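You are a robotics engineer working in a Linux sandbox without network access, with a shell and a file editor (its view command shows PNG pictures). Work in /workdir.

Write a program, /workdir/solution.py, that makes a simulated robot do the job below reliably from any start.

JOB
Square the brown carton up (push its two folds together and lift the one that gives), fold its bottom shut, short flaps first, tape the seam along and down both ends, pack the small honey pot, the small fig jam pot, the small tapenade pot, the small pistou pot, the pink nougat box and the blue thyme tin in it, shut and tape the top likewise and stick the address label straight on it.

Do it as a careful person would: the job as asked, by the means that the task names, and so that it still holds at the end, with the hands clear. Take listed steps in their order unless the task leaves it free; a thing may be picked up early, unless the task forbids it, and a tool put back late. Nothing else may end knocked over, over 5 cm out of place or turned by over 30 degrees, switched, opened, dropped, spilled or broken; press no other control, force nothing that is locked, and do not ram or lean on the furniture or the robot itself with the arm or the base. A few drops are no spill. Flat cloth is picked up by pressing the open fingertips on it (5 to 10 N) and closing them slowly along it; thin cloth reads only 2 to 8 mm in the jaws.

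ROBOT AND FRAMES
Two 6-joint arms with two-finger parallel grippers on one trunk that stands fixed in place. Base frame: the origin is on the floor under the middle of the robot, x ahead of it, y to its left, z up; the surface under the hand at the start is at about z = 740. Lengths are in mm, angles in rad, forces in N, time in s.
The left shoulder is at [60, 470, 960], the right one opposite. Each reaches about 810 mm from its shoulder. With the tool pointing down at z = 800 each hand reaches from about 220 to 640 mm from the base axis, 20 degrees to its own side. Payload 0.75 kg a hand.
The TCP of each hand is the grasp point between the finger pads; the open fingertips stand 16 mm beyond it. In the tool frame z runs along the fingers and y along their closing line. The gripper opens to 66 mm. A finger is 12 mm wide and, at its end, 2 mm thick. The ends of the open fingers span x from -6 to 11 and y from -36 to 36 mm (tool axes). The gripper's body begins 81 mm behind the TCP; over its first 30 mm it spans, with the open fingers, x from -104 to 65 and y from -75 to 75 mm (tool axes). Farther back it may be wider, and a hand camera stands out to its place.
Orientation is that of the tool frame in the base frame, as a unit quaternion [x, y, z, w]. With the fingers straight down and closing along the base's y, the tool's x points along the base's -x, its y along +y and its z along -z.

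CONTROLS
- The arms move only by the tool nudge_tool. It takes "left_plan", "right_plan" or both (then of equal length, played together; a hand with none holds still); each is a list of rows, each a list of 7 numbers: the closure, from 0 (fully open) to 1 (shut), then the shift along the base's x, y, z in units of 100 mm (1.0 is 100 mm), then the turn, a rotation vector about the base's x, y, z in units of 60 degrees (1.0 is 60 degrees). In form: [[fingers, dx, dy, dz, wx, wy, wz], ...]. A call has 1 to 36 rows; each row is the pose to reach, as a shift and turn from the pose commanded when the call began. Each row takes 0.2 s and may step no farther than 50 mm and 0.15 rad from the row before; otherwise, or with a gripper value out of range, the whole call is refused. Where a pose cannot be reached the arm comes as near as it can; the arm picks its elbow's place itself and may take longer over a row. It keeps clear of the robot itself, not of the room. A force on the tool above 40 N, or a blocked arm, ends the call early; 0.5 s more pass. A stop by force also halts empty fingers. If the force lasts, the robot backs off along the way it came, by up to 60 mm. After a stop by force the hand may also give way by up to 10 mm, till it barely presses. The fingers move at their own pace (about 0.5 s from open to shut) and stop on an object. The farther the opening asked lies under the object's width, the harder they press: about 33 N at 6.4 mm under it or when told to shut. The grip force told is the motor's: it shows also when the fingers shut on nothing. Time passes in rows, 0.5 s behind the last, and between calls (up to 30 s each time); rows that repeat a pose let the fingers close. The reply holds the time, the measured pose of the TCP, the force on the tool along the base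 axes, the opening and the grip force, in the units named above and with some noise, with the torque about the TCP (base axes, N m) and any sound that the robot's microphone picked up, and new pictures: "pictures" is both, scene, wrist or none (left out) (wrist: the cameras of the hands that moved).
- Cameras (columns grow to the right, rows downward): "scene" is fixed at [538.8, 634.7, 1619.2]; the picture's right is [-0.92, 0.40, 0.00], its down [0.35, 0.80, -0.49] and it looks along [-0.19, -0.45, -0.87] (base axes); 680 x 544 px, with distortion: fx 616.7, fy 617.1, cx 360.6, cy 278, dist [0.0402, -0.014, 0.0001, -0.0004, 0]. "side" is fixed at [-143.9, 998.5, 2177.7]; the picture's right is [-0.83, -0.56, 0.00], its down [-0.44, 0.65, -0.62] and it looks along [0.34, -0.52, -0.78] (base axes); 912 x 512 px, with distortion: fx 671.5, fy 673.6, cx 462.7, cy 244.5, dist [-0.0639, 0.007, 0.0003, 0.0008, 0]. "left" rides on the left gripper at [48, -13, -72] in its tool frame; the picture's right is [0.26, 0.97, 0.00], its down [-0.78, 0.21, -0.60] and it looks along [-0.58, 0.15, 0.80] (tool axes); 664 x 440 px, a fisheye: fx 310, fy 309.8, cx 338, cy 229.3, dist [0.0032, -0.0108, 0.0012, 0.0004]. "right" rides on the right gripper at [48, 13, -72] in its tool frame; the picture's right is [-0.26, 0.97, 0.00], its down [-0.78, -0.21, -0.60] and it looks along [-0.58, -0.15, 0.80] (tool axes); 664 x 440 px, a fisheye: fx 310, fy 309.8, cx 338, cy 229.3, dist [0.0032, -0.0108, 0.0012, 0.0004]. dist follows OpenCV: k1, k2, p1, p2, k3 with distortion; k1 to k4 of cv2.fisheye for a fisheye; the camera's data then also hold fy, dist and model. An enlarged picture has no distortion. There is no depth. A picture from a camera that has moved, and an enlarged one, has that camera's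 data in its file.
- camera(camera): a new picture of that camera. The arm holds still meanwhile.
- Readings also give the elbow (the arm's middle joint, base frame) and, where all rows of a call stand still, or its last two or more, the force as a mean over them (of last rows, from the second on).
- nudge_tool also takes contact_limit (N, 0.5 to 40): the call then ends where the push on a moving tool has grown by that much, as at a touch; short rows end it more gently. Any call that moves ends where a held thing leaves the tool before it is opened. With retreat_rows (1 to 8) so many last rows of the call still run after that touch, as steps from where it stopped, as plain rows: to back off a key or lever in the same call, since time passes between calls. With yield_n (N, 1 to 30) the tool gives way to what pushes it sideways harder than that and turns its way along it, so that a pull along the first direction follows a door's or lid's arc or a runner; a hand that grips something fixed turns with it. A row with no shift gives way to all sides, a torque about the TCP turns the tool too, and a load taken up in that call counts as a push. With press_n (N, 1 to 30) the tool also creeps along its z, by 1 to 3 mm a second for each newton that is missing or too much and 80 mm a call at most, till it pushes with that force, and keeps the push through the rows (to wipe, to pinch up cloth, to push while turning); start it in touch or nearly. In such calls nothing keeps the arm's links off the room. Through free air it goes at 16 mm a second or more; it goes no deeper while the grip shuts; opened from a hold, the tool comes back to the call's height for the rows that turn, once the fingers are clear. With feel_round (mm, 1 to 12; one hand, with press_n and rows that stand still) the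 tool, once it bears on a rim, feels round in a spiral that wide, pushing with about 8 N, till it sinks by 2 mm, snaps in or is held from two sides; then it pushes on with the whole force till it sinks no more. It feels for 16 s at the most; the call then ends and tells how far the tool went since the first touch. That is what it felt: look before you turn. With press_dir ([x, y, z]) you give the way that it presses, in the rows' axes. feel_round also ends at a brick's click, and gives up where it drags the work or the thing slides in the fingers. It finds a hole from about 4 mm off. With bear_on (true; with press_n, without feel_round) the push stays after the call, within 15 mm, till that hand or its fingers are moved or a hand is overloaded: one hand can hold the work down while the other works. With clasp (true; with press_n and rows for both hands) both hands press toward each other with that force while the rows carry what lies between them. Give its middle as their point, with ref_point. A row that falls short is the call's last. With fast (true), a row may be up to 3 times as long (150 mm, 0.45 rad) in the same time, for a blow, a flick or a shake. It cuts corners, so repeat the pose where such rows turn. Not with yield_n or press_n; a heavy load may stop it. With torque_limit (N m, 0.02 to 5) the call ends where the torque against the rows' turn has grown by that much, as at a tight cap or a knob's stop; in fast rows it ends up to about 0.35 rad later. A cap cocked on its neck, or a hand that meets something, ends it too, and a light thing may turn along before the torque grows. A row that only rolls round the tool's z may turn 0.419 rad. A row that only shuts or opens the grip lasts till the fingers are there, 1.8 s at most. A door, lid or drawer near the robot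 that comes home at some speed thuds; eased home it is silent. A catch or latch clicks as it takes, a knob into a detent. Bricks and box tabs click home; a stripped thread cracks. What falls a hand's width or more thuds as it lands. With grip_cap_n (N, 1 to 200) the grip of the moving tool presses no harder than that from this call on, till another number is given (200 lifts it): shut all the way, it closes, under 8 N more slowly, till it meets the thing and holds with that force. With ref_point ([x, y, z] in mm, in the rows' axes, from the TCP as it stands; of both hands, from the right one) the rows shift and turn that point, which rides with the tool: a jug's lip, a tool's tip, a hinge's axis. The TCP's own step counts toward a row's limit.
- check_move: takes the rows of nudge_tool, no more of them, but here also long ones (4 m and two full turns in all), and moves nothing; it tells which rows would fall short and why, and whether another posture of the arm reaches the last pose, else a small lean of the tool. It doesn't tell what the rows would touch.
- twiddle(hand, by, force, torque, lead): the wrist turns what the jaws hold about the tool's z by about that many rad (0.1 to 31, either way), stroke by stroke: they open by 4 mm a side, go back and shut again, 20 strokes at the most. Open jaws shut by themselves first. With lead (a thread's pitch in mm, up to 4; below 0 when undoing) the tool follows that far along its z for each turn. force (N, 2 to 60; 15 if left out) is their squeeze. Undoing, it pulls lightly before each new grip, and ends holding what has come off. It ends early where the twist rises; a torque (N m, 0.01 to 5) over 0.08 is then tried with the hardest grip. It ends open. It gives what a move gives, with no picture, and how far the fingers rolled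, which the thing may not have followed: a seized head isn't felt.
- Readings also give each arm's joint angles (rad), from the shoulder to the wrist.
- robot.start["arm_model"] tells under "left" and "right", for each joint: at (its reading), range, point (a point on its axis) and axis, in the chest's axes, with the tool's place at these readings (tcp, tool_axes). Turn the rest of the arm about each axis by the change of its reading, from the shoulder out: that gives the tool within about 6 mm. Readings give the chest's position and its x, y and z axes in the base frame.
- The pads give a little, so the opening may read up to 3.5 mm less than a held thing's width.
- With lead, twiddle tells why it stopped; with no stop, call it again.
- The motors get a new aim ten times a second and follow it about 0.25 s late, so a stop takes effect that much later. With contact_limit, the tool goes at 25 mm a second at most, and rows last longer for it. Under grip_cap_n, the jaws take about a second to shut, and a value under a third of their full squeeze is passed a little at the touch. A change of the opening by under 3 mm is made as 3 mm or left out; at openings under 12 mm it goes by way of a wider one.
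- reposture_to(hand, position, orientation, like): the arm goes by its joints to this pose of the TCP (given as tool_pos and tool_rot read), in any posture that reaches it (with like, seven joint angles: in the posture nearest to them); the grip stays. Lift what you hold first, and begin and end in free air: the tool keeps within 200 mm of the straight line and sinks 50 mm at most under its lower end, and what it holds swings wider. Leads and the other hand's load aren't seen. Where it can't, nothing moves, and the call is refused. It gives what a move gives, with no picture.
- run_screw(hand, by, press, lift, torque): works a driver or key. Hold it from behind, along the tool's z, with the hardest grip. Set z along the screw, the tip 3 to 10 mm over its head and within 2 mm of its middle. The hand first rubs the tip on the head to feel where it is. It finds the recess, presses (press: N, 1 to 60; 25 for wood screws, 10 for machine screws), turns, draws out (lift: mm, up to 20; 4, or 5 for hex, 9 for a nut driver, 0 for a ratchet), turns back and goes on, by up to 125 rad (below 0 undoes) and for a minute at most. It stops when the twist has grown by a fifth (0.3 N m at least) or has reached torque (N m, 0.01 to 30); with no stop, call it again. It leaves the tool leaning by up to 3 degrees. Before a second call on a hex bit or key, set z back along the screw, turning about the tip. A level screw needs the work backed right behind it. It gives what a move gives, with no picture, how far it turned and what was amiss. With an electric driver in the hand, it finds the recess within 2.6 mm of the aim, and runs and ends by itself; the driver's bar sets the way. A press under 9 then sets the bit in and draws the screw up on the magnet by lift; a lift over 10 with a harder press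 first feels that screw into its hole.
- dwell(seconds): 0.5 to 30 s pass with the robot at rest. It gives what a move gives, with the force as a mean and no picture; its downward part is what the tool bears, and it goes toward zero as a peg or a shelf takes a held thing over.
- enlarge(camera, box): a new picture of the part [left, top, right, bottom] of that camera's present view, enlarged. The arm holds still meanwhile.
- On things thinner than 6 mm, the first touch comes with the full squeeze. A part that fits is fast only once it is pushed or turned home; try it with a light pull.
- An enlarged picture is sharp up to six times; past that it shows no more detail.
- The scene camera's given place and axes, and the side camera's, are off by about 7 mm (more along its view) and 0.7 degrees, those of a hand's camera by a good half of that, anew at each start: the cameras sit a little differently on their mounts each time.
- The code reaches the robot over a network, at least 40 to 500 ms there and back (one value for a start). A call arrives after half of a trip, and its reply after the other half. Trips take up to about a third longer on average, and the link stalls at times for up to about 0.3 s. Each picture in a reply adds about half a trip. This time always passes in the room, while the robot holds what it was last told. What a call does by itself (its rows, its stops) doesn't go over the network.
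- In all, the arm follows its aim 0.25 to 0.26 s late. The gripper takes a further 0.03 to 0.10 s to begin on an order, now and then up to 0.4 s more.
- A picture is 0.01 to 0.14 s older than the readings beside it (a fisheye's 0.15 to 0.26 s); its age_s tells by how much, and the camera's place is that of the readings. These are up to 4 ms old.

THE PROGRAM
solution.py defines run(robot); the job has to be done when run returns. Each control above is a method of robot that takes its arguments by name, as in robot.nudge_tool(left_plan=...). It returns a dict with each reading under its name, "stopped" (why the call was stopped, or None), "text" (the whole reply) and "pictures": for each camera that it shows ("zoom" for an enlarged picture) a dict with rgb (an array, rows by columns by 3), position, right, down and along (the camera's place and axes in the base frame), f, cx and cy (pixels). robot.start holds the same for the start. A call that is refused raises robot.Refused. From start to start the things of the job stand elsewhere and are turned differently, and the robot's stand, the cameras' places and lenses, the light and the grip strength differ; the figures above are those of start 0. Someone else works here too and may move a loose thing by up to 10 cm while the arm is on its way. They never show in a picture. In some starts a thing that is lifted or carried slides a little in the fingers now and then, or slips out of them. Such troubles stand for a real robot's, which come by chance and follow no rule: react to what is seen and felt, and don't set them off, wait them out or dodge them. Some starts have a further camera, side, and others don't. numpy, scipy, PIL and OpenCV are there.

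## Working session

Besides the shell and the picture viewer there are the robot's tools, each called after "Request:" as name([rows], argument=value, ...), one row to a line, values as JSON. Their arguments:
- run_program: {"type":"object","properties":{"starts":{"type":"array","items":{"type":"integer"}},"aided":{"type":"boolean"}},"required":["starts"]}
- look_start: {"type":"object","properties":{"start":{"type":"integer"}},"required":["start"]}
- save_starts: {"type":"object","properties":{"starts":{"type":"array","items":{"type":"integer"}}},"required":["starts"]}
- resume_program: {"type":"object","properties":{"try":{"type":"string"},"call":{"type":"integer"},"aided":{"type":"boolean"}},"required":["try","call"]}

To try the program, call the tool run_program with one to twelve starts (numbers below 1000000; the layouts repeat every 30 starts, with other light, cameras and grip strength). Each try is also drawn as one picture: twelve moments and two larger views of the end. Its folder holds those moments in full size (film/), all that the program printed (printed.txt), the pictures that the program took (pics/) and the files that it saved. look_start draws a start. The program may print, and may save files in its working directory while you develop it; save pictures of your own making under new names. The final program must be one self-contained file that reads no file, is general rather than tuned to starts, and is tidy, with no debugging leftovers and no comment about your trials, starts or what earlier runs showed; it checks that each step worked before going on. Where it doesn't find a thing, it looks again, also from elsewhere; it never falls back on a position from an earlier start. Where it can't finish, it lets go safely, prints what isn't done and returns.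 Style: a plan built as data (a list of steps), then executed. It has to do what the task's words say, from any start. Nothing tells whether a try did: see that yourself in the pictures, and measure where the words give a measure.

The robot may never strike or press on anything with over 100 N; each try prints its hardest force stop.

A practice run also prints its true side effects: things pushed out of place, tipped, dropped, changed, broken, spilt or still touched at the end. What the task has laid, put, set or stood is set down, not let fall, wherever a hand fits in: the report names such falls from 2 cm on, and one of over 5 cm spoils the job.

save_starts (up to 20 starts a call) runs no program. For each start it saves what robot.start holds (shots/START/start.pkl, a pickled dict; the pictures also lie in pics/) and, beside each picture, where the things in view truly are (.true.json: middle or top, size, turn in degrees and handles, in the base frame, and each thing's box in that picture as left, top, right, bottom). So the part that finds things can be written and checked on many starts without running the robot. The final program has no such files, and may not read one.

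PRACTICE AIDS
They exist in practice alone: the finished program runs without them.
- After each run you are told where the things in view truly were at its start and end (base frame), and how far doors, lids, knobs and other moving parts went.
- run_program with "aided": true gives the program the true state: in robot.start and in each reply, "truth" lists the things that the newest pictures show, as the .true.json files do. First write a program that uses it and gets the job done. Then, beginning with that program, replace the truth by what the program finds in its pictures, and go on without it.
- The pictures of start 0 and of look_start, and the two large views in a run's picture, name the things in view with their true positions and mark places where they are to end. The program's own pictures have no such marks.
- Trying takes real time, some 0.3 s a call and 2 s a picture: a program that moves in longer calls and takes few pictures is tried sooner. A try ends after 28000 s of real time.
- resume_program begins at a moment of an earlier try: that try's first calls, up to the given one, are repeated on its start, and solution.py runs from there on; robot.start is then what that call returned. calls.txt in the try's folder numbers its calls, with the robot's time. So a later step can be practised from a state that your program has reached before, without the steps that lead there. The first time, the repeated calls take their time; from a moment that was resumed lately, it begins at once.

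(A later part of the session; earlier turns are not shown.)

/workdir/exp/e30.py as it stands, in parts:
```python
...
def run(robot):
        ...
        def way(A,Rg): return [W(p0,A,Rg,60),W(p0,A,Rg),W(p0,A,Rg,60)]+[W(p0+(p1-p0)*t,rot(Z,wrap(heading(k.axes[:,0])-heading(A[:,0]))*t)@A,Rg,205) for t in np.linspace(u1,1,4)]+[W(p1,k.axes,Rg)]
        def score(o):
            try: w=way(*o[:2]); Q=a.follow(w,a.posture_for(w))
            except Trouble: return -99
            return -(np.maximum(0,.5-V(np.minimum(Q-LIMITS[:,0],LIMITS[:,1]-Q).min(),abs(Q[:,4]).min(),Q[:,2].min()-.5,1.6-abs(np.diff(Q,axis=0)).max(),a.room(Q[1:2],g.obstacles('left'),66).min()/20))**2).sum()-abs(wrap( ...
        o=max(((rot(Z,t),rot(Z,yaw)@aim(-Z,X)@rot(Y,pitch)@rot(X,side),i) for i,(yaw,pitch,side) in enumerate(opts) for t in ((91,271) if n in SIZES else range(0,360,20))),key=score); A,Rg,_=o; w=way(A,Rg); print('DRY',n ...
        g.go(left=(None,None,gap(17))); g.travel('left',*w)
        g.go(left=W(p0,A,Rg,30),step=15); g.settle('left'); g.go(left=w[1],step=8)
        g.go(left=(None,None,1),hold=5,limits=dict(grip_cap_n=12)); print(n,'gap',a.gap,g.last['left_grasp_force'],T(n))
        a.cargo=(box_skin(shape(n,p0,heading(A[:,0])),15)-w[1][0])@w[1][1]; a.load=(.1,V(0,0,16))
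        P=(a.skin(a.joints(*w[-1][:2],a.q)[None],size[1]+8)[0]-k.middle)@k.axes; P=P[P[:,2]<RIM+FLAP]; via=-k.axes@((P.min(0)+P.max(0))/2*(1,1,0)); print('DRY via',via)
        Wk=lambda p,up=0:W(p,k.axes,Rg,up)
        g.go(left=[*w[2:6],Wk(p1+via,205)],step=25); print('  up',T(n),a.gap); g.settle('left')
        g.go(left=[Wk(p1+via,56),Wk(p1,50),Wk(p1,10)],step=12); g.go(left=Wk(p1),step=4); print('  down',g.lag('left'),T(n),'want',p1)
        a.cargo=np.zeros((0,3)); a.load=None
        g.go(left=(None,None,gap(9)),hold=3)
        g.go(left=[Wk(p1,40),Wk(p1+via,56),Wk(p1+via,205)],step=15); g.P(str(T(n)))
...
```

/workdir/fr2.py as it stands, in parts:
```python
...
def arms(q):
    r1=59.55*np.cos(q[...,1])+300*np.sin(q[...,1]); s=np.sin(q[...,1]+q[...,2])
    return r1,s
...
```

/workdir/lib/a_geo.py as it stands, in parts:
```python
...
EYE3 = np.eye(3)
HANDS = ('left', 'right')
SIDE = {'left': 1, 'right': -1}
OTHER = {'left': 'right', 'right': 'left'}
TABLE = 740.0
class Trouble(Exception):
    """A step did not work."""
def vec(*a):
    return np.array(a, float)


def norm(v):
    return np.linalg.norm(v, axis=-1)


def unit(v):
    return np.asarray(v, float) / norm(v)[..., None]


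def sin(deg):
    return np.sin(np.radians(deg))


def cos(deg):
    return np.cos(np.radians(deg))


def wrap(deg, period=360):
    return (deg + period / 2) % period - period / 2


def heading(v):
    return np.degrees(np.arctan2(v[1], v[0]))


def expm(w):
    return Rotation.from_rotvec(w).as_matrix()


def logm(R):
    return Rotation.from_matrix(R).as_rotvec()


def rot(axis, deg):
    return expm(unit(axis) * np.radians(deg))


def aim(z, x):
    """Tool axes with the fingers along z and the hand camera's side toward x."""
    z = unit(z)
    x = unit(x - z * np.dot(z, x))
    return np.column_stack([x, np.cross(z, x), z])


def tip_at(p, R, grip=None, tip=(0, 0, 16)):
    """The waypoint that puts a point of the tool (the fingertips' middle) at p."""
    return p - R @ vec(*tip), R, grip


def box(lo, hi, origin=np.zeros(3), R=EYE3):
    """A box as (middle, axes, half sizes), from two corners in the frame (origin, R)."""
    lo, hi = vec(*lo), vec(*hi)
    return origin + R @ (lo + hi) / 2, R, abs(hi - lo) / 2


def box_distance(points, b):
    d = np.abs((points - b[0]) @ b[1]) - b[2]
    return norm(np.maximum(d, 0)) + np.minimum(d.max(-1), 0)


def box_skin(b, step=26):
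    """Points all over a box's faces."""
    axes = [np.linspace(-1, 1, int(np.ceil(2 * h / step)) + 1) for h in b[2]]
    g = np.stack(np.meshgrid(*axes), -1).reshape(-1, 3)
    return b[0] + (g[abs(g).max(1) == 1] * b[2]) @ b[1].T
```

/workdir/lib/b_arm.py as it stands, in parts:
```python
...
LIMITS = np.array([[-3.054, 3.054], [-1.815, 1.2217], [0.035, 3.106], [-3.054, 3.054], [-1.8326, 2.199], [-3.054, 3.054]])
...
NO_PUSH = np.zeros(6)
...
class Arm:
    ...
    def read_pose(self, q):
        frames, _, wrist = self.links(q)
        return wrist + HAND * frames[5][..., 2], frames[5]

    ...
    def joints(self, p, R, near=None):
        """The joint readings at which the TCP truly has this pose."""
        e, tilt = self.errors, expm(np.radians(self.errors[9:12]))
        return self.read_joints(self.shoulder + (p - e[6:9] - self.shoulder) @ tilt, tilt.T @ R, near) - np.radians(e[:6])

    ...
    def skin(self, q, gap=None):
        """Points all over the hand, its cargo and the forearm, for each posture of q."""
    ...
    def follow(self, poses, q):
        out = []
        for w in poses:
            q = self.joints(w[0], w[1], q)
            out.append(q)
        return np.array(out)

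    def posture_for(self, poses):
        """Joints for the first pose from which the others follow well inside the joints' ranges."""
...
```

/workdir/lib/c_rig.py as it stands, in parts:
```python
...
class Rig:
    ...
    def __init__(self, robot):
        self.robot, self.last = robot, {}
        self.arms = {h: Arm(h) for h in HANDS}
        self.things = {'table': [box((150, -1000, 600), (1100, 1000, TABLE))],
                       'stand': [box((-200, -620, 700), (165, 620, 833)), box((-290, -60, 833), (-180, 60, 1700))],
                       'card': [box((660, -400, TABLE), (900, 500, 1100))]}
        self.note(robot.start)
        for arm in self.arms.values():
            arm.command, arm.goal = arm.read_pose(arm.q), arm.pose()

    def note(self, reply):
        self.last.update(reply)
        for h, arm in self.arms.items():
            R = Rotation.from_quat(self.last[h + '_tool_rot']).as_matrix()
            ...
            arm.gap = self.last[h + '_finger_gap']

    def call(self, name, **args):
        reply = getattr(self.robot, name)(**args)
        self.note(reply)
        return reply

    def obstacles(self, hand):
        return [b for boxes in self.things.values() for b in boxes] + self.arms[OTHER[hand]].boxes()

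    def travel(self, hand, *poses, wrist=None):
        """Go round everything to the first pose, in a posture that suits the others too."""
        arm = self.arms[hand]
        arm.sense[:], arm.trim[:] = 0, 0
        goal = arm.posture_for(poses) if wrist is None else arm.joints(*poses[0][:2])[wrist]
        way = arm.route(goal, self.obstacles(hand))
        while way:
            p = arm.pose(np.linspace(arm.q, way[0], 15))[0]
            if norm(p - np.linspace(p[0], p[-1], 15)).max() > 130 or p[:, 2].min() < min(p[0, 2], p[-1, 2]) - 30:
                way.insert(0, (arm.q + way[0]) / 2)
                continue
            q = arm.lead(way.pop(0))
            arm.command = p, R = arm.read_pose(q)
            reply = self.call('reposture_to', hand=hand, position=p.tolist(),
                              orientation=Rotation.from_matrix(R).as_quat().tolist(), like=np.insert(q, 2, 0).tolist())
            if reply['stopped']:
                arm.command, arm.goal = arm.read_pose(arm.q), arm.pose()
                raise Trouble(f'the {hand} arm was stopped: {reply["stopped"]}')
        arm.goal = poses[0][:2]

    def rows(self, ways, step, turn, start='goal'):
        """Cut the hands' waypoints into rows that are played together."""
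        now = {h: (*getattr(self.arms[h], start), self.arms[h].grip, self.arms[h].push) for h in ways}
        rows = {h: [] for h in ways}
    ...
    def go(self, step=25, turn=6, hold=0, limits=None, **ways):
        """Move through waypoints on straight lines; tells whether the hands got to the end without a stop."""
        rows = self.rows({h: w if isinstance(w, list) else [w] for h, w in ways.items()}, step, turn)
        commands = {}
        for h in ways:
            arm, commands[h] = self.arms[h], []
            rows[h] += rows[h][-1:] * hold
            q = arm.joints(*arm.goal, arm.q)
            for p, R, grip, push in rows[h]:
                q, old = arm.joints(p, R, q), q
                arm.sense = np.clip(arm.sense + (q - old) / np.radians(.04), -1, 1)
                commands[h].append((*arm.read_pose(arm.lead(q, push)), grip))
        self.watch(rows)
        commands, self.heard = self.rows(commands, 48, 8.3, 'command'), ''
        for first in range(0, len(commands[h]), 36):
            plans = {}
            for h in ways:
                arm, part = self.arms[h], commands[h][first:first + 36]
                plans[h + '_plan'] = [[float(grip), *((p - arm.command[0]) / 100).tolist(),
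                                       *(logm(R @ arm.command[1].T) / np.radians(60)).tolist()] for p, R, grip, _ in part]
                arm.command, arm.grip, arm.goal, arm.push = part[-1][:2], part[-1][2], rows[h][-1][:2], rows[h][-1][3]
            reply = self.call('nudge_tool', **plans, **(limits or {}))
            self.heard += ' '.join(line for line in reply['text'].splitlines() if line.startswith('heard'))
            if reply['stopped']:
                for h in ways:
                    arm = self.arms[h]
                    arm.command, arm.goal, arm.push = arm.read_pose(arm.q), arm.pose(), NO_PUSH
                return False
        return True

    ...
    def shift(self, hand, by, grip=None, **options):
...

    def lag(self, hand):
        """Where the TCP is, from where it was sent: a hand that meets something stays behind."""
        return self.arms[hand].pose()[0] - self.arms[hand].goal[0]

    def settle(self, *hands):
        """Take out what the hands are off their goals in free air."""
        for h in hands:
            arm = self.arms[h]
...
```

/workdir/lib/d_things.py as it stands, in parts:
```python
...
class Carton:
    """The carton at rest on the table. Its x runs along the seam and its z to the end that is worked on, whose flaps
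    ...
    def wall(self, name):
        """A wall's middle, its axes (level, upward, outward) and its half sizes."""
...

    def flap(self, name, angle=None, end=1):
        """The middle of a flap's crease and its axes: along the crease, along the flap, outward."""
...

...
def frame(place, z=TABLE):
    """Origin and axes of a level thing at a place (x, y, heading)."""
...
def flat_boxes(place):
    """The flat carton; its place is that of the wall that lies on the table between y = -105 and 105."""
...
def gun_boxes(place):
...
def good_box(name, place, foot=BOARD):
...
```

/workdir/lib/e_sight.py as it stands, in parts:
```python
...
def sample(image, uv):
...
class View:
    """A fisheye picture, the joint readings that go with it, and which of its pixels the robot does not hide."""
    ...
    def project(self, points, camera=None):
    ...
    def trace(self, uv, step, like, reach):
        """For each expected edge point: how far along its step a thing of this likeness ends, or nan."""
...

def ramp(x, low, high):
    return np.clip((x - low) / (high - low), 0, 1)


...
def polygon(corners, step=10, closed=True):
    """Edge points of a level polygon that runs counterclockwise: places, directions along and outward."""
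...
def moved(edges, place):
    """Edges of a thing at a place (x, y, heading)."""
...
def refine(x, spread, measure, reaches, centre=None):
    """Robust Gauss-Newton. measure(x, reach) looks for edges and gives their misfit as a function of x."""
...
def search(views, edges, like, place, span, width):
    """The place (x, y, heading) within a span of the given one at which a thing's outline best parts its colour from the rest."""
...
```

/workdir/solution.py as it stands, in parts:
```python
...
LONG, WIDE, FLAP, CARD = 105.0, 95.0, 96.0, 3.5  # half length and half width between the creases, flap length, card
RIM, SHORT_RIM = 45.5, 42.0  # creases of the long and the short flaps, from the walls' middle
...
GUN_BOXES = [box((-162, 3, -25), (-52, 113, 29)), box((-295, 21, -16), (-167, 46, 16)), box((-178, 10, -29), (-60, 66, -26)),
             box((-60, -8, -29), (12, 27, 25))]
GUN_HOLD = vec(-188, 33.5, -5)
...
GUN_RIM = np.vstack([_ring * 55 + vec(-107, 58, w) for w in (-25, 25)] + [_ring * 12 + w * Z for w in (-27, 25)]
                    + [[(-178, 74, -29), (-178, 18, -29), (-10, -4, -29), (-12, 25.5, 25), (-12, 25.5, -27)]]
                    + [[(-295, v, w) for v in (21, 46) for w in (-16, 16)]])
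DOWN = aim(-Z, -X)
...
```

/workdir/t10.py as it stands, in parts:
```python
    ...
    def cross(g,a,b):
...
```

```bash
cd /workdir && python3 - <<'E'
s=open('lib/c_rig.py').read()
s=s.replace('''    def call(self, name, **args):
        reply = getattr(self.robot, name)(**args)
        self.note(reply)
        return reply

    def obstacles(self, hand):
        return [b for boxes in self.things.values() for b in boxes] + self.arms[OTHER[hand]].boxes()
''','''    def call(self, name, **args):
        try:
            reply = getattr(self.robot, name)(**args)
        except self.robot.Refused as why:
            self.forget_goals(HANDS)
            raise Trouble(f'{name} was refused: {why}')
        self.note(reply)
        self.heard += ' '.join(line for line in reply['text'].splitlines() if line.startswith('heard'))
        return reply

    def forget_goals(self, hands):
        for h in hands:
            arm = self.arms[h]
            arm.command, arm.goal, arm.push = arm.read_pose(arm.q), arm.pose(), NO_PUSH

    def obstacles(self, hand=None, but=()):
        boxes = [b for name, boxes in self.things.items() if name not in but for b in boxes]
        return boxes + (self.arms[OTHER[hand]].boxes() if hand else [])

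    def ease(self, hand, poses, but=()):
        """How well a hand can follow these poses: 0 at best, less the nearer it gets to things or to its joints' ends."""
        arm = self.arms[hand]
        try:
            Q = arm.follow(poses, arm.posture_for(poses))
        except Trouble:
            return -99
        room = arm.room(Q, self.obstacles(but=('table', *but)), 66 * (1 - poses[0][2])).min()
        margins = vec(np.minimum(Q - LIMITS[:, 0], LIMITS[:, 1] - Q).min(), abs(Q[:, 4]).min(), Q[:, 2].min() - .45,
                      1.7 - abs(np.diff(Q, axis=0, prepend=Q[:1])).max(), room / 40)
        return -(np.maximum(0, .4 - margins) ** 2).sum()
''')
s=s.replace('''self.robot, self.last = robot, {}''','''self.robot, self.last, self.heard = robot, {}, \'\'''')
s=s.replace('''        for arm in self.arms.values():
            arm.command, arm.goal = arm.read_pose(arm.q), arm.pose()

''','''        self.forget_goals(HANDS)

''')
s=s.replace('''                arm.command, arm.goal = arm.read_pose(arm.q), arm.pose()
                raise Trouble(f'the {hand} arm was stopped: {reply["stopped"]}')
        arm.goal = poses[0][:2]''','''                self.forget_goals([hand])
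                raise Trouble(f'the {hand} arm was stopped: {reply["stopped"]}')
        arm.goal, arm.push = poses[0][:2], NO_PUSH''')
s=s.replace('''        goal = arm.posture_for(poses) if''','''        if len(poses[0]) > 2 and poses[0][2] not in (None, arm.grip):
            self.go(**{hand: (None, None, poses[0][2])})
        goal = arm.posture_for(poses) if''')
s=s.replace('''        arm.sense[:], arm.trim[:] = 0, 0
        if len(poses[0]) > 2 and poses[0][2] not in (None, arm.grip):
            self.go(**{hand: (None, None, poses[0][2])})
''','''        if len(poses[0]) > 2 and poses[0][2] not in (None, arm.grip):
            self.go(**{hand: (None, None, poses[0][2])})
        arm.sense[:], arm.trim[:] = 0, 0
''')
s=s.replace('''"""Move through waypoints on straight lines; tells whether the hands got to the end without a stop."""''','''"""Move through waypoints on straight lines."""''')
s=s.replace('''commands, self.heard = self.rows(commands, 48, 8.3, 'command'), \'\'''','''commands = self.rows(commands, 48, 8.3, 'command')''')
s=s.replace('''            self.heard += ' '.join(line for line in reply['text'].splitlines() if line.startswith('heard'))
            if reply['stopped']:
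                for h in ways:
                    arm = self.arms[h]
                    arm.command, arm.goal, arm.push = arm.read_pose(arm.q), arm.pose(), NO_PUSH
                return False
        return True
''','''            if reply['stopped']:
                self.forget_goals(ways)
                raise Trouble(f'a move was stopped: {reply["stopped"]}')
''')
s=s.replace('''        return self.go(**{hand: (self.arms[hand].goal[0] + by, None, grip)}, **options)

    def lag(self, hand):
        """Where the TCP is, from where it was sent: a hand that meets something stays behind."""
        return self.arms[hand].pose()[0] - self.arms[hand].goal[0]
''','''        self.go(**{hand: (self.arms[hand].goal[0] + by, None, grip, NO_PUSH)}, **options)

    def lag(self, hand, point=(0, 0, 0)):
        """Where a point of the tool is, from where it was sent: a hand that meets something stays behind."""
        (p, R), (goal, axes) = self.arms[hand].pose(), self.arms[hand].goal
        return p - goal + (R - axes) @ point
''')
s=s.replace("box((660, -400, TABLE), (900, 500, 1100))","box((650, -400, TABLE), (900, 200, 1050))")
open('lib/c_rig.py','w').write(s)
s=open('lib/a_geo.py').read()
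s=s.replace('import cv2\n','import copy\nfrom itertools import product\n\nimport cv2\n')
s=s.replace('''def tip_at(p, R, grip=None, tip=(0, 0, 16)):
    """The waypoint that puts a point of the tool (the fingertips' middle) at p."""
    return p - R @ vec(*tip), R, grip
''','''def tip_at(p, R, grip=None, tip=(3.5, 0, 16), force=(0, 0, 0)):
    """The waypoint that puts a point of the tool (the fingertips' middle) at p, where it pushes with a force."""
    return p - R @ tip, R, grip, np.r_[force, np.cross(R @ tip, force) / 1000]
''')
open('lib/a_geo.py','w').write(s)
E
cat > lib/f_eyes.py <<'E'

# ---------------------------------------------------------------- finding things

def flat_edges():
    """The outline of the flat carton's upper layer, with the slots between its flaps."""
    half = [(42, 105.4), (42, 102.3), (138.5, 102.3), (138.5, -82.2), (48, -82.2), (48, -88.3), (142.3, -88.3),
            (142.3, -292.7), (45.5, -292.7), (45.5, -295.5)]
    return polygon([(x, y, TABLE + np.interp(y, (-85, 105), (13.5, 7))) for x, y in [(-x, y) for x, y in half] + half[::-1]], 8)


def finger_edges():
    """The two edges that the hand's camera sees of each open finger, in the tool's frame."""
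    t = np.linspace(.12, 1, 14)[:, None]
    lines = (vec(4.96, 29.98, 12), vec(-4.14, 32.35, -14), -X - Y), (vec(11.6, 31.16, 12), vec(17.14, 41.55, -14), X + Y)
    return np.concatenate([np.stack([a + (b - a) * t, unit(b - a) + 0 * t, out + 0 * t]) * [1, s, 1] for a, b, out in lines for s in (-1, 1)], 1)


FLAT_EDGES, FINGER_EDGES = flat_edges(), finger_edges()
ARM_SPREAD = vec(1, 1, 1, 2, 2, 4, 4, 4, 4, .4, .4, .4, .4, .4, .4, .2, .2, .2)


def fit_camera(view, camera, edges, like, spread):
    """Shift and turn a camera until the edges lie on those in its picture. Gives the change and the match."""
    view, found = copy.copy(view), []

    def nudged(x):
        return camera[0] + x[:3], expm(np.radians(x[3:])) @ camera[1]

    def measure(x, reach):
        view.camera = nudged(x)
        found.append(Match(view, edges, like, reach))
        return lambda x: found[-1].misfit(edges[0], nudged(x))

    x = refine(np.zeros(6), spread, measure, (25, 18, 12, 8, 5, 3, 3))
    return x, found[-1]


def camera_mount(views):
    """How a hand's camera is off its given place, from where it sees the open fingers."""
    view = copy.copy(views[0])
    view.rgb, view.free = np.mean([v.rgb for v in views], 0), np.ones_like(view.free)
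    return fit_camera(view, view.mount, FINGER_EDGES, dark, vec(2.6, 2.6, 2.6, .15, .15, .15))[0]


def find_flat(view, place, span):
    """The flat carton's rough place, and its outline in this picture."""
    place, _ = search([view], FLAT_EDGES, brown, place, span, 14)
    return place, fit_camera(view, view.camera, moved(FLAT_EDGES, place), brown, vec(20, 20, 20, 4, 4, 4))[1]


def calibration(matches, mounts, place):
    """The errors of both arms and the flat carton's place that explain all views of it, and each view's misfit."""
    def misfits(x):
        points, errors = moved(FLAT_EDGES, x[36:])[0], dict(zip(HANDS, (x[:18], x[18:36])))
        return [m.misfit(points, m.view.pose(errors[m.view.arm.name])) for m in matches]

    x = np.r_[np.zeros(12), mounts['left'], np.zeros(12), mounts['right'], place]
    x = refine(x, np.r_[ARM_SPREAD, ARM_SPREAD, 50, 50, 20], lambda *_: lambda x: np.concatenate(misfits(x)), (200, 60, 20, 6, 3, 3))
    return dict(zip(HANDS, (x[:18], x[18:36]))), x[36:], np.array([np.median(abs(r)) for r in misfits(x)])


# Views of the flat carton that tell the joints' errors apart: azimuth, elevation, distance, roll, wrist posture.
CALIBRATION_VIEWS = [(140, 55, 260, 150, 0), (200, 35, 390, 90, 0), (110, 40, 340, 120, 0), (120, 45, 390, 15, 0),
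                     (130, 35, 410, -105, 1), (90, 40, 390, 165, 1), (80, 35, 400, -75, 1)]


class Eyes(Rig):
    """Takes the hands' cameras to where they see things, and measures these."""

    def viewpoint(self, hand, point, azimuth, elevation, distance, roll, pitch=24):
        """The pose from which a hand's camera looks at a point; the azimuth runs from ahead round the hand's own side."""
        s = SIDE[hand]
        away = vec(cos(elevation) * cos(azimuth), s * cos(elevation) * sin(azimuth), sin(elevation))
        R = aim(-away, Z) @ rot(Z, roll * s) @ rot(Y, pitch)
        return point + away * distance - R @ vec(48, 0, -72), R, 0

    def view(self, hand):
        self.call('dwell', seconds=.5)
        return View(self.arms[hand], self.arms[OTHER[hand]], self.call('camera', camera=hand)['pictures'][hand])

    def look(self, hand, point, azimuth, elevation, distance):
        """A view of a point from about this direction, from a place that is easy to get to."""
        arm, options = self.arms[hand], []
        for a, e, roll in product((0, -20, 20, -45, 45), (0, -12, 12, -24), range(0, 360, 30)):
            pose = self.viewpoint(hand, point, azimuth + a, elevation + e, distance, roll, 18)
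            try:
                postures = arm.joints(*pose[:2])
            except Trouble:
                continue
            options += [(abs(a) / 30 + abs(e) / 12 + abs(sin(roll)) / 2 + norm(q - arm.q) / 2, wrist, q, pose) for wrist, q in enumerate(postures)
                        if (q > LIMITS[:, 0] + .15).all() and (q < LIMITS[:, 1] - .15).all() and abs(q[4]) > .3 and q[2] > .75]
        boxes = self.obstacles(hand)
        for _, wrist, q, pose in sorted(options, key=lambda o: o[0]):
            if arm.room(q[None], boxes, 66).min() > 28:
                self.travel(hand, pose, wrist=wrist)
                return self.view(hand)
        raise Trouble(f'the {hand} hand has no place to look from')

    def calibrate(self):
        """Find the flat carton and use it as the target that shows how the arms' readings are off."""
        self.things['unknown'] = [box((150, -1000, TABLE), (1100, 1000, TABLE + 90))]
        place, span = vec(420, 95, 5), (110, 110, 30)
        place, _ = find_flat(self.view('right'), place, span)
        matches, mounts = [], {}
        for hand in HANDS[::-1]:
            views = []
            for *where, wrist in CALIBRATION_VIEWS:
                origin, axes = frame(place)
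                try:
                    self.travel(hand, self.viewpoint(hand, origin - 95 * axes[:, 1], *where), wrist=wrist)
                except Trouble:
                    continue
                views.append(self.view(hand))
                match = find_flat(views[-1], place, (110, 110, 30))[1]
                if match.share > .45:
                    matches.append(match)
            if sum(m.view.arm.name == hand for m in matches) < 4:
                raise Trouble(f'the {hand} camera did not see the flat carton')
            mounts[hand] = camera_mount(views)
            self.travel(hand, self.viewpoint(hand, vec(450, 380 * SIDE[hand], 770), 180, 75, 300, 180))
        errors, self.flat, misfits = calibration(matches, mounts, place)
        if np.sort(misfits)[-2] > 1.6:
            raise Trouble('the views of the flat carton disagree')
        for hand, arm in self.arms.items():
            arm.errors = errors[hand]
            arm.goal = arm.pose()
        self.things['carton'] = flat_boxes(self.flat)
E
python3 - <<'E'
s=open('/workdir/lib/e_sight.py').read()
s=s.replace('''def ramp(x, low, high):''','''class Match:
    """Edges that were expected in a view, and where they were found."""

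    def __init__(self, view, edges, like, reach):
        uv, step = view.across(*edges)
        off = view.trace(uv, step, like, reach)
        self.view, self.used, self.count = view, np.isfinite(off), (sample(view.free, uv) > .5).sum()
        self.step, self.found = step[self.used], (uv + step * off[:, None])[self.used]
        self.share = (abs(off[self.used]) < 1.5).sum() / max(self.count, 30)

    def misfit(self, points, camera=None):
        return ((self.view.project(points[self.used], camera) - self.found) * self.step).sum(1)


def ramp(x, low, high):''')
open('/workdir/lib/e_sight.py','w').write(s)
E
cat > lib/g_job.py <<'E'

# ---------------------------------------------------------------- the work

def corners(b):
    return box_skin(b, 1000)


class Job(Eyes):
    """The steps of the job. Each looks before it acts, and checks what it has done."""

    def __init__(self, robot):
        super().__init__(robot)
        self.flat = self.carton = self.gun = self.label = None
        self.goods = {}

    def expect(self, carton):
        self.carton, self.things['carton'] = carton, carton.boxes()
        return carton

    def park(self, *hands):
        for h in hands:
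            self.travel(h, tip_at(vec(340, 330 * SIDE[h], 980), DOWN, 0))

    # ------------------------------------------------------------ squaring

    def squaring(self, place, along):
        """The waypoints of both hands that open the flat carton at this place and slide it to the table's middle."""
        origin, axes = frame(place)
        slide = min(0, 10 - place[1]) * Y

        def left(y, z, tilt, slid):
            return tip_at(origin + axes @ vec(along, y, z) + slid * slide, axes @ rot(X, -tilt) @ aim(-Z, -Y), 1, (9, 0, 16))

        def right(angle, tilt, over, inward, down, slid):
            corner = vec(along, over - LONG - (2 * WIDE - inward) * cos(angle), CARD - down + (2 * WIDE - inward) * sin(angle))
            return tip_at(origin + axes @ corner + slid * slide, axes @ rot(X, tilt) @ DOWN, 0, (0, -33, 16))

        return left, right

    def squaring_ease(self, place, along):
        left, right = self.squaring(place, along)
        ways = {'left': [left(112, 40, 22, 0), left(112, 3, 22, 0), left(105, 4, 24, .3), left(108, 16, 27, 1)],
                'right': [right(2, 16, -10, 0, 0, 0), right(11, 45, 0, 0, 0, 0), right(20, 45, 0, 0, 0, .16), right(32, 45, 0, 0, 0, .32)]}
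        rim = box_skin(flat_boxes(place)[0], 15)
        room = min(box_distance(rim, b).min() for b in self.obstacles(but=('table', 'carton')))
        return sum(self.ease(h, ways[h], ['carton']) for h in HANDS) - max(0, .4 - room / 40) ** 2

    def slide_flat(self):
        """Slide the flat carton, by two fingertips on it, to where the hands get at both its folds."""
        options = [(vec(x, y, 0), along) for x in (385, 405) for y in range(40, 160, 10) for along in (0, -25)]
        goal, self.along = max(options, key=lambda o: self.squaring_ease(*o) - abs(o[0] - (405, 90, 0)).sum() / 5000 + o[1] / 5000)
        for _ in range(4):
            place = self.see_flat()
            if (abs(place - goal) < (10, 6, 2.5)).all():
                return

            def tips(t, up=0, force=0):
                out = {}
                for h, y in (('left', 20), ('right', -220)):
                    a, b, p = (origin + axes @ vec(0, y, 12 + up) for origin, axes in map(frame, (place, goal, place + t * (goal - place))))
                    out[h] = tip_at(p, rot(X, -8 * SIDE[h]) @ DOWN, 1, force=force * (.4 * (t > 0) * (b - a) / max(norm(b - a), 5) - Z))
                return out

            for h in HANDS:
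                self.travel(h, tips(0, 70)[h], tips(1)[h])
            self.go(**tips(0), step=15)
            self.go(**tips(0, 0, 9))
            self.go(**{h: [tips(t, 0, 9)[h] for t in (.02, .25, .5, .75, 1)] for h in HANDS}, step=8)
            self.go(**{h: [tips(1)[h], tips(1, 70)[h]] for h in HANDS}, step=15)
            self.flat, self.things['carton'] = goal, flat_boxes(goal)
        raise Trouble('the flat carton does not slide into place')

    def square(self):
        """Push the two folds together, lift the right one, and bend the walls on past square so that they stay."""
        left, right = self.squaring(self.flat, self.along)
        self.travel('left', left(114, 60, 22, 0), left(108, 16, 27, 1))
        self.travel('right', right(2, 16, -12, 0, -60, 0), right(11, 45, 0, 0, 0, 0), right(90, 45, 0, 0, 0, 1), right(150, 25, 0, 0, 0, 1))
        self.go(left=left(112, 8, 22, 0), right=right(2, 16, -9, 0, -5, 0), step=12)
        self.settle(*HANDS)
        self.go(left=left(112, 2.5, 22, 0), right=right(2, 16, -9, 0, .6, 0), step=3)
        self.go(left=left(83, 3, 22, 0), right=right(2, 16, 22, 0, .6, 0), step=3, hold=1)
        self.go(right=right(7, 16, 22, 0, 0, 0), step=4, hold=3)
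        self.go(left=left(90, 4, 24, 0), right=right(11, 45, 18, 0, 0, 0), step=4, turn=2.5, hold=2)
        self.go(left=left(98, 4, 24, .16), right=right(20, 45, 6, 12, 3.6, .16), step=5)
        self.go(left=[left(98, 4, 24, .32), left(98, 4, 24, .47)], right=[right(32, 45, 6, 20, 6, .32), right(45, 45, 6, 25, 7.5, .47)], step=5)
        self.go(left=[left(104, 4, 24, 1), left(106, 10, 27, 1), left(107, 16, 27, 1)],
                right=[right(60, 45, 0, 25, 0, 1), right(72, 45, -3, 25, 0, 1), right(87, 45, -3, 22, 0, 1)], step=8)
        self.go(left=[left(125, 50, 24, 1), left(200, 150, 20, 1), left(300, 230, 10, 1)])
        self.go(right=[right(100, 40, 0, 18, 0, 1), right(112, 32, 0, 16, 2, 1)] + [right(a, 25, 0, 10, 4, 1) for a in (125, 140, 150)], step=8)
        self.go(right=[right(a, 25, 0, -1, 0, 1) for a in range(140, 60, -10)], step=8)
        self.go(right=right(70, 30, 0, -50, 0, 1))
        self.expect(Carton((self.flat[0], min(10, self.flat[1])), rot(Z, self.flat[2]) @ LYING))
        if abs(self.see_carton('left').skew) > 25:
            raise Trouble('the carton does not stay square')

    # ------------------------------------------------------------ moving the carton

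    def tip(self, place, axes, contact):
        """Clasp the carton by its sides, lift it a little, tip it by a quarter turn and set it down at a place."""
        start = self.carton
        across = np.round(start.axes.T @ Y * .7)
        half, before = abs(across @ vec(LONG, WIDE, 0)) + 1.5, start.axes @ across
        yaw = wrap(heading(axes @ across) - heading(before))
        turn = np.degrees(logm(rot(Z, -yaw) @ axes @ start.axes.T) @ before)
        down = -Z * np.sign(start.axes[2, 2] + axes[2, 2])

        def hands(t, up=0, out=0, force=0):
            carton = start.but(start.middle[:2] + t * (place - start.middle[:2]), rot(Z, yaw * t) @ rot(before, turn * t) @ start.axes)
            p, side, eye = carton.at(*contact) + up * Z, carton.axes @ across, carton.axes @ down
            lean = 11 * eye[2]
            return {'left': tip_at(p + (half + out) * side, aim(-cos(lean) * side - sin(lean) * eye, eye), 0, force=-force * side),
                    'right': tip_at(p - (half + out) * side, aim(cos(11) * side - sin(11) * Z, -Z), 1, force=force * side)}

        way = [hands(0, 0, 0, 10)] + [hands(t, 15, 0, 10) for t in np.linspace(0, 1, 10)] + [hands(1, 0, 0, 10)]
        for h in HANDS:
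            self.travel(h, hands(0, 15, 25)[h], *[w[h] for w in way])
        self.go(**hands(0, 0, 3), step=10)
        self.go(**way[0])
        self.go(**way[1], step=12)
        self.go(**{h: [w[h] for w in way[2:]] for h in HANDS}, step=12, turn=5)
        self.go(**hands(1))
        self.go(**hands(1, 15, 25), step=10)
        self.expect(start.but(place, axes))
        self.see_carton('left')

    def other_end(self):
        """From here on, work on the end that is still open."""
        self.expect(Carton(self.carton.middle, self.carton.axes @ rot(Y, 180), lower=90))

    def swing(self, place):
        """Take the carton by a long flap and turn it till its seam runs away from the robot."""
        start = self.carton

        def hand(t, back=0, grip=1, up=0):
            carton = start.but(start.middle[:2] + t * (place - start.middle[:2]), rot(Z, (1 - t) * heading(start.axes[:, 0])))
            crease, axes = carton.flap('left')
            R = carton.axes @ rot(Y, 15 - 25 * t) @ DOWN
            return tip_at(crease + 66 * axes[:, 1] - back * R[:, 2] + up * Z, R, grip)

        self.travel('left', hand(0, 55, .5), hand(.5), hand(1))
        self.go(left=hand(0, 0, .5), step=15)
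        self.go(left=hand(0), hold=2)
        self.go(left=[hand(t, up=2) for t in np.linspace(0, 1, 6)] + [hand(1)], step=12, turn=4)
        self.go(left=hand(1, 0, .6), hold=2)
        self.go(left=hand(1, 50, .6))
        self.expect(start.but(place, EYE3))
        self.see_carton('left')

    def shove(self, hand, place):
        """Push the upright carton sideways to a place with the tips of an open hand."""
        start, s = self.carton, SIDE[hand]

        def at(t, out=0, up=0, force=0):
            axes = rot(Z, heading(start.axes[:, 0]) * max(0, 1 - 2 * t))
            p = np.r_[start.middle[:2] + t * (place - start.middle[:2]), start.middle[2]] + axes @ vec(0, s * (WIDE + CARD + out), 20 + up)
            return tip_at(p, axes @ aim(vec(0, -s * cos(30), -sin(30)), -Z), 0, (-2, 0, 16), -s * force * Y)

        self.travel(hand, at(0, 25, 25), at(0), at(1))
        self.go(**{hand: [at(0, 5)] + [at(t, force=2) for t in (.25, .5, 1)]}, step=10)
        self.go(**{hand: at(1, 25, 25)})
        self.expect(start.but(place, EYE3))
        self.see_carton(hand)

    # ------------------------------------------------------------ the flaps

    def fold_short(self, most, tilts, lean, aside):
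        """Push both short flaps in at once, on past level, so that they stay well bent. The left hand takes the far one.
        Tilts, lean and aside give, over the flaps' angle, how each hand stands to get there."""
        carton = self.carton

        def hand(h, angle, off=3, up=65):
            name = 'far' if h == 'left' else 'near'
            crease, axes = carton.flap(name, angle)
            out, side = carton.wall(name)[1][:, 2], carton.axes[:, 1] * SIDE[h]
            tilt, over, along = (np.interp(angle, (0, 45, 80, most), row[h]) for row in (tilts, lean, aside))
            back = cos(tilt) * (cos(over) * Z + sin(over) * side) + sin(tilt) * out
            return tip_at(crease + up * axes[:, 1] + off * axes[:, 2] + along * side, aim(-back, -out), 1, (9 if angle < tilt + 45 else 4, 0, 16))

        def both(angles, *more):
            return {h: [hand(h, a, *more) for a in angles] for h in HANDS}

        for h in HANDS:
            self.travel(h, hand(h, 0, 16, 105 if tilts[h][0] < 20 else 80), *both((0, 60, most))[h])
        self.go(**both([0], 14), step=10)
        self.go(**both(np.linspace(0, most, 10)), step=8, hold=1)
        rest = .58 * (most - 9)
        self.go(**both(np.linspace(most, rest - 12, 6)), step=10)
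        self.go(**both([rest - 20], 25, 85))
        self.expect(carton.but(far=rest, near=rest, skew=0))
        seen = self.see_carton('left')
        if min(seen.flaps['far'], seen.flaps['near']) < 35:
            raise Trouble('the short flaps do not stay bent')

    def holder(self, x, y, z, force=0, along=0, grip=0):
        """The left hand lying low across the carton's end, its fingertips at this place above the creases."""
        axes = self.carton.axes
        return tip_at(self.carton.at(x, y, RIM + z), axes @ aim(-sin(60) * Y - cos(60) * Z, Z), grip, (0, 0, 16), axes @ vec(along, 0, -force))

    def fold_long(self, tilt, most, eye):
        """Hold the short flaps down, fold each long flap over them by its end, and leave the left hand lying on both."""
        carton = self.carton

        def presser(z):
            R = carton.axes @ rot(X, max(0, z - 50) * .3) @ aim(-Z, Y)
            return tip_at(carton.at(0, -20 - max(0, z - 65) / 2, RIM + z), R, 0)

        def pinch(h, angle, back=0, grip=1):
            crease, axes = carton.flap(h, angle)
            R = carton.axes @ rot(X, angle * SIDE[h]) @ aim(sin(tilt) * X - cos(tilt) * Z, eye * Z)
            return tip_at(crease + 70 * axes[:, 1] - 78 * carton.axes[:, 0] - back * R[:, 2], R, grip)

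        def fold(h):
            first = carton.flaps[h]
            self.travel(h, pinch(h, first, 65, .5), *[pinch(h, a) for a in (first, 40, most)])
            self.go(**{h: pinch(h, first, 0, .5)}, step=18)
            self.go(**{h: pinch(h, first)}, hold=2)
            self.go(**{h: [pinch(h, a) for a in np.linspace(first, most, 6)[1:]]}, step=10)

        def on_flap(angle, off=3):
            return self.holder(15, WIDE + 2 - 60 * sin(angle) + off * cos(angle), 60 * cos(angle) + off * sin(angle))

        self.travel('right', presser(120), presser(0))
        self.go(right=[presser(90), presser(65)])
        self.go(right=presser(-10), step=10)
        self.expect(carton.but(far=96, near=96))
        fold('left')
        rest = .58 * (most - 9)
        self.go(left=[pinch('left', most - 15), pinch('left', rest)], step=10)
        self.go(left=pinch('left', rest, 0, .6), hold=2)
        self.go(left=pinch('left', rest, 65, .6))
        self.expect(self.carton.but(left=rest))
        self.travel('left', on_flap(rest, 50), on_flap(90))
        self.go(left=[on_flap(rest, 8)] + [on_flap(a) for a in np.linspace(rest, 90, 5)] + [self.holder(15, 37, 3, 6)], step=10)
        self.expect(self.carton.but(left=90))
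        self.go(right=[presser(5), presser(65), presser(90), presser(120)])
        fold('right')
        height = 72 * cos(most) / sin(most) + 2
        self.go(left=[self.holder(15, 37, 3), self.holder(15, 35, height + 20), self.holder(15, -25, height + 16), self.holder(15, -25, height)], step=10)
        self.go(right=pinch('right', most, 0, .85), hold=2)
        self.go(right=[pinch('right', most, 38, .85), (pinch('right', most, 38)[0] + vec(-8, -25, 50), None)])
        self.go(left=[self.holder(15, -15, 3), self.holder(-10, -15, 3, 2), self.holder(-10, -15, 3, 10)], step=5, hold=1)
        self.expect(carton.but(far=90, near=90, left=90, right=90))
        self.see_carton('right')

    # ------------------------------------------------------------ the tape

    def gun_pose(self, roll, pitch, yaw, up=0, aside=0):
        """The right hand with the gun at its place on the table, rolled onto its belly and raised by its handle."""
        origin, axes = frame(self.gun)
        G = axes @ rot(Z, yaw) @ rot(Y, pitch) @ rot(X, roll)
        origin = origin + axes @ vec(-min(10, roll), aside, up - (GUN_RIM @ G.T)[:, 2].min())
        return origin + G @ GUN_HOLD, G @ GUN_GRIP

    def take_gun(self):
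        arm = self.arms['right']
        self.see_gun()
        p, R = self.gun_pose(0, 0, 0)
        self.travel('right', (p + 90 * Z, R, .3), (p, R))
        self.go(right=(p + 30 * Z, R))
        self.settle('right')
        self.go(right=(p, R), step=12)
        self.go(right=(p, R, 1), hold=3, limits={'grip_cap_n': 200})
        if not 18 < arm.gap < 28:
            self.go(right=[(p, R, .3), (p + 90 * Z, R)])
            raise Trouble('the hand missed the tape gun')
        del self.things['gun']
        arm.cargo = (np.vstack([box_skin(b) for b in GUN_BOXES]) - GUN_HOLD) @ GUN_GRIP
        self.go(right=[self.gun_pose(*r) for r in GUN_ROLL[1:]], step=10, turn=4)
        arm.load = .4, GUN_GRIP.T @ vec(85, 15, -3)
        self.go(right=self.gun_pose(75, 35, -14, 100), step=10)

    def put_gun(self):
        arm = self.arms['right']
        self.go(right=[self.gun_pose(85, 40, -5, 200, 200), self.gun_pose(75, 35, -14, 100), self.gun_pose(*GUN_ROLL[-1], 25)], step=15)
        self.go(right=self.gun_pose(*GUN_ROLL[-1]), step=6)
        arm.load = None
        self.go(right=[self.gun_pose(*r) for r in GUN_ROLL[-2::-1]], step=10, turn=4)
        self.go(right=(None, None, .3), hold=2)
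        arm.cargo = np.zeros((0, 3))
        self.shift('right', 90 * Z)
        self.things['gun'] = gun_boxes(self.gun)

    def tape(self, pitch):
        """Roll a strip up the far end, along the seam and down the near end, and cut it there, while the left hand holds
        the flaps down. On the near end the gun stands at this pitch."""
        carton, top, end = self.carton, RIM + 2 + 12, LONG + CARD + 12
        found = {'slid': 0, 'wall': 0}

        def roller(x, z, pitch, along=0, down=0):
            G = carton.axes @ rot(Y, pitch) @ rot(X, 90)
            reach, force = G @ (found['slid'] * X - GUN_HOLD), carton.axes @ vec(along, 0, -down)
            torque = np.cross(reach, force) / 1000
            twist = 4 * (torque + np.cross(G @ vec(85, 15, 0), 3.9 * Z) / 1000) @ G[:, 2]
            return carton.at(x + found['wall'], -6, top + z) - reach, G @ rot(Z, twist) @ GUN_GRIP, None, np.r_[force, torque]

        def bear(what, axis, *where):
            """Press where the card turns out to be."""
            for _ in range(3):
                self.go(right=roller(*where), step=5, turn=3)
                off = self.lag('right', GUN_GRIP.T @ -GUN_HOLD) @ carton.axes @ axis
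                found[what] += off
                if abs(off) < 3:
                    break

        self.go(left=self.holder(-10, -15, 3, 18, 2))
        self.go(right=[roller(end + 28, 28, 70), roller(end + 10, -57, 100)], step=20, turn=4)
        self.go(right=roller(end, -57, 100), step=5)
        bear('wall', X, end, -57, 100, -6)
        self.go(right=roller(end, -17, 100, -6), step=5)
        self.go(right=roller(end - 14, -17, 100), step=5, turn=3)
        found['wall'] = 0
        self.go(right=[roller(end - 22, 10, 100), roller(end - 26, 0, 100)], step=5, turn=3)
        bear('slid', Z, end - 28, 0, 100, 0, 8)
        self.go(right=roller(60, 0, 100, -1, 8), step=6)
        self.go(left=[self.holder(-10, -15, 10), self.holder(-10, 10, 14), self.holder(0, 58, 14), self.holder(0, 58, 3, 14)], step=8)
        self.go(right=roller(-93, 0, 100, -1, 8), step=8)
        self.go(right=[roller(-93, 1, 100), roller(-93, 2, 70), roller(-93, 2, pitch)], left=self.holder(0, 58, 3, 20, -2), step=10, turn=5)
        self.go(right=[roller(-112, 2, pitch), roller(-end - 6, -9, pitch), roller(-end - 6, -22, pitch), roller(-end, -22, pitch)], step=5)
        bear('wall', X, -end, -22, pitch, 6)
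        self.go(right=roller(-end, -62, pitch, 6), step=5)
        self.heard = ''
        self.go(right=[roller(-end, -62, 48, 4), roller(-end - 2, -62, 56, 4), roller(-end - 5, -62, 64, 4)], step=8, turn=4)
        self.go(right=[roller(-end - 30, -57, 64), roller(-end - 50, 28, 64)], step=8, turn=4)
        self.go(left=[self.holder(0, 58, 3), self.holder(-10, 100, 55)])
        self.see_tape()

    # ------------------------------------------------------------ the goods

    def pack(self, name, spot, grips):
        """Set one of the goods on a spot of the carton's floor. Grips are the ways the hand can stand there: yaw, pitch, lean."""
        arm, carton, size = self.arms['left'], self.carton, GOODS[name]
        place = self.see_good(name)
        hold, round_one = vec(0 if size is POT else 14, 0, size[2] - 18), size is POT
        start, end = vec(*place[:2], BOARD), carton.at(*spot, -SHORT_RIM + CARD / 2)

        def closure(spare):
            return max(0, 1 - (size[1] + spare) / 66)

        def hand(p, axes, grip, up=0, closed=None):
            return tip_at(p + axes @ hold + up * Z, axes @ grip, closed)

        def way(turn, grip):
            axes, back = rot(Z, turn), wrap(heading(carton.axes[:, 0]) - turn)
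            clear = np.clip((start[1] - carton.middle[1] - 195) / (start[1] - end[1]), 0, .5)
            return [hand(start, axes, grip, 60, closure(17)), hand(start, axes, grip), hand(start, axes, grip, 60)] + [
                hand(start + t * (end - start), rot(Z, back * t) @ axes, grip, 205) for t in np.linspace(clear, 1, 4)]

        options = [(turn, rot(Z, yaw) @ aim(-Z, X) @ rot(Y, pitch) @ rot(X, lean), k) for k, (yaw, pitch, lean) in enumerate(grips)
                   for turn in (range(0, 360, 20) if round_one else (place[2], place[2] + 180))]
        turn, grip, _ = max(options, key=lambda o: self.ease('left', way(*o[:2]), [name, 'board']) - abs(wrap(o[0])) / 20000 - .03 * o[2])
        above, down, *carry = way(turn, grip)
        self.travel('left', above, down, *carry, hand(end, carton.axes, grip))
        self.go(left=hand(start, rot(Z, turn), grip, 30), step=15)
        self.settle('left')
        self.go(left=down, step=8)
        self.go(left=(None, None, 1), hold=5, limits={'grip_cap_n': 12})
        if abs(arm.gap - size[1] + 2) > 6:
            self.go(left=[(None, None, closure(17)), above])
            raise Trouble(f'the hand missed the {name}')
        del self.things[name]
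        arm.cargo, arm.load = (box_skin(good_box(name, (*start[:2], turn)), 15) - down[0]) @ down[1], (.1, 16 * Z)
        inside = (arm.skin(arm.follow([*carry, hand(end, carton.axes, grip)], arm.q)[-1:], size[1] + 8)[0] - carton.middle) @ carton.axes
        inside = inside[inside[:, 2] < RIM + FLAP]
        middle = end - carton.axes @ ((inside.min(0) + inside.max(0)) / 2 * [1, 1, 0])
        self.go(left=[*carry, hand(middle, carton.axes, grip, 205)])
        self.settle('left')
        self.go(left=[hand(p, carton.axes, grip, up) for p, up in ((middle, 56), (end, 50), (end, 10))], step=12)
        self.go(left=hand(end, carton.axes, grip, -5), step=4)
        arm.cargo, arm.load = np.zeros((0, 3)), None
        self.go(left=hand(end, carton.axes, grip, -3, closure(9)), hold=3)
        self.go(left=[hand(p, carton.axes, grip, up) for p, up in ((end, 40), (middle, 56), (middle, 205))], step=15, limits={'grip_cap_n': 200})
        self.check_packed(name)

    # ------------------------------------------------------------ the label

    def stick_label(self):
        """Take the label by its free end, lay it along the seam on one flap and wipe it down."""
        origin, axes = frame(self.see_label(), LABEL_TOP)

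        def pinch(x, z, tilt, grip=None):
            return tip_at(origin + axes @ vec(x - LABEL_HALF[0] + 13, 0, z), axes @ aim(cos(tilt) * X - sin(tilt) * Z, Y), grip)

        def lay(x, z, tilt, grip=None):
            return tip_at(self.carton.at(x, 38, RIM + 2 + z), self.carton.axes @ aim(cos(tilt) * X - sin(tilt) * Z, Y), grip)

        def wiper(x, y, z, force=0):
            return self.holder(x, 38 + y, 3 + z, force, grip=.6)

        self.travel('left', wiper(27, 120, 70), wiper(27, 0, 0))
        self.travel('right', pinch(-45, 12, 15, .6), pinch(0, 0, 15), lay(-38, 70, 5), lay(-42, 6, 22))
        self.go(right=pinch(-25, 3, 15))
        self.settle('right')
        self.go(right=pinch(0, 0, 15), step=8)
        self.go(right=(None, None, 1), hold=3)
        self.go(right=[pinch(-4, 8, 10), pinch(-15, 30, 5)], step=5)
        self.go(right=pinch(-40, 90, 5), step=10)
        self.check_label_held()
        self.go(right=lay(-38, 70, 5))
        self.go(right=lay(-38, 42, 5), step=10)
        self.settle('right')
        self.go(right=[lay(-38, 25, 5), lay(-41, 14, 14), lay(-42, 6, 22)], step=4, turn=3)
        self.go(left=[wiper(27, 0, 30), wiper(27, 0, 0), wiper(27, 0, 0, 8)], step=10)
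        self.go(left=wiper(12, 0, 0, 8), step=5)
        self.go(right=(None, None, .85), hold=2)
        self.go(right=[lay(-70, 6, 22), lay(-100, 25, 22)], step=5)
        self.go(right=lay(-110, 80, 22))
        self.go(left=[wiper(-34, 0, 0, 8), wiper(34, 0, 0, 8)], step=8)
        self.go(left=[wiper(34, 0, 0), wiper(34, 0, 20), wiper(20, 130, 90)])
        self.check_label()


GUN_ROLL = [(0, 0, 0), (8, 3, 0), (16, 6, 0), (30, 10, -3), (45, 15, -6), (60, 22, -10), (70, 30, -14)]
E
cat > lib/h_plan.py <<'E'

# ---------------------------------------------------------------- the plan

def both(*row):
    return {'left': row, 'right': row}


PLAN = [
    ('find the flat carton', 'calibrate', {}),
    ('find the goods, the tape gun and the label', 'survey', {}),
    ('slide the flat carton clear', 'slide_flat', {}),
    ('square the carton up', 'square', {}),
    ('stand it on its top', 'tip', dict(place=vec(410, 30), axes=rot(Z, 90), contact=(0, -40, 0))),
    ('fold the short bottom flaps', 'fold_short', dict(most=128, tilts=both(45, 45, 38, 16), lean=both(0, 0, 0, 0), aside=both(0, 0, 0, 0))),
    ('turn the seam away from the robot', 'swing', dict(place=vec(402, -48))),
    ('fold the long bottom flaps', 'fold_long', dict(tilt=75, most=82, eye=1)),
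    ('take the tape gun', 'take_gun', {}),
    ('tape the bottom', 'tape', dict(pitch=38)),
    ('put the tape gun back', 'put_gun', {}),
    ('turn to the top', 'other_end', {}),
    ('lay the carton on its end wall', 'tip', dict(place=vec(390, 0), axes=rot(Y, 90), contact=(-40, 0, -15))),
    ('stand it on its bottom', 'tip', dict(place=vec(392, 28), axes=EYE3, contact=(-45, 0, 30))),
    ('push it toward the goods', 'shove', dict(hand='right', place=vec(398, 75))),
    ('pack the honey pot', 'pack', dict(name='honey pot', spot=(65, -31), grips=[(342, 21, -8)])),
    ('pack the fig jam pot', 'pack', dict(name='fig jam pot', spot=(65, 31), grips=[(30, 24, 4)])),
    ('pack the tapenade pot', 'pack', dict(name='tapenade pot', spot=(7, -33), grips=[(150, -18, 12)])),
    ('pack the pistou pot', 'pack', dict(name='pistou pot', spot=(7, 33), grips=[(210, -18, -12)])),
    ('pack the nougat box', 'pack', dict(name='nougat box', spot=(-62, -27), grips=[(180, 9, 12), (0, -30, -10)])),
    ('pack the thyme tin', 'pack', dict(name='thyme tin', spot=(-62, 27), grips=[(180, 9, -12), (0, -30, 10)])),
    ('fold the short top flaps', 'fold_short', dict(most=112, tilts={'left': (0, 6, 8, 8), 'right': (35, 37, 36, 32)},
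                                                    lean={'left': (25, 18, 7, 7), 'right': (20, 15, 7, 7)},
                                                    aside={'left': (20, 10, -7, -7), 'right': (-20, -10, -7, -7)})),
    ('push the carton toward the tape gun', 'shove', dict(hand='left', place=vec(398, -28))),
    ('fold the long top flaps', 'fold_long', dict(tilt=60, most=61, eye=-1)),
    ('take the tape gun', 'take_gun', {}),
    ('tape the top', 'tape', dict(pitch=42)),
    ('put the tape gun back', 'put_gun', {}),
    ('stick the label on', 'stick_label', {}),
    ('take the hands away', 'park', {}),
]
E
```

```text
(no output)
```

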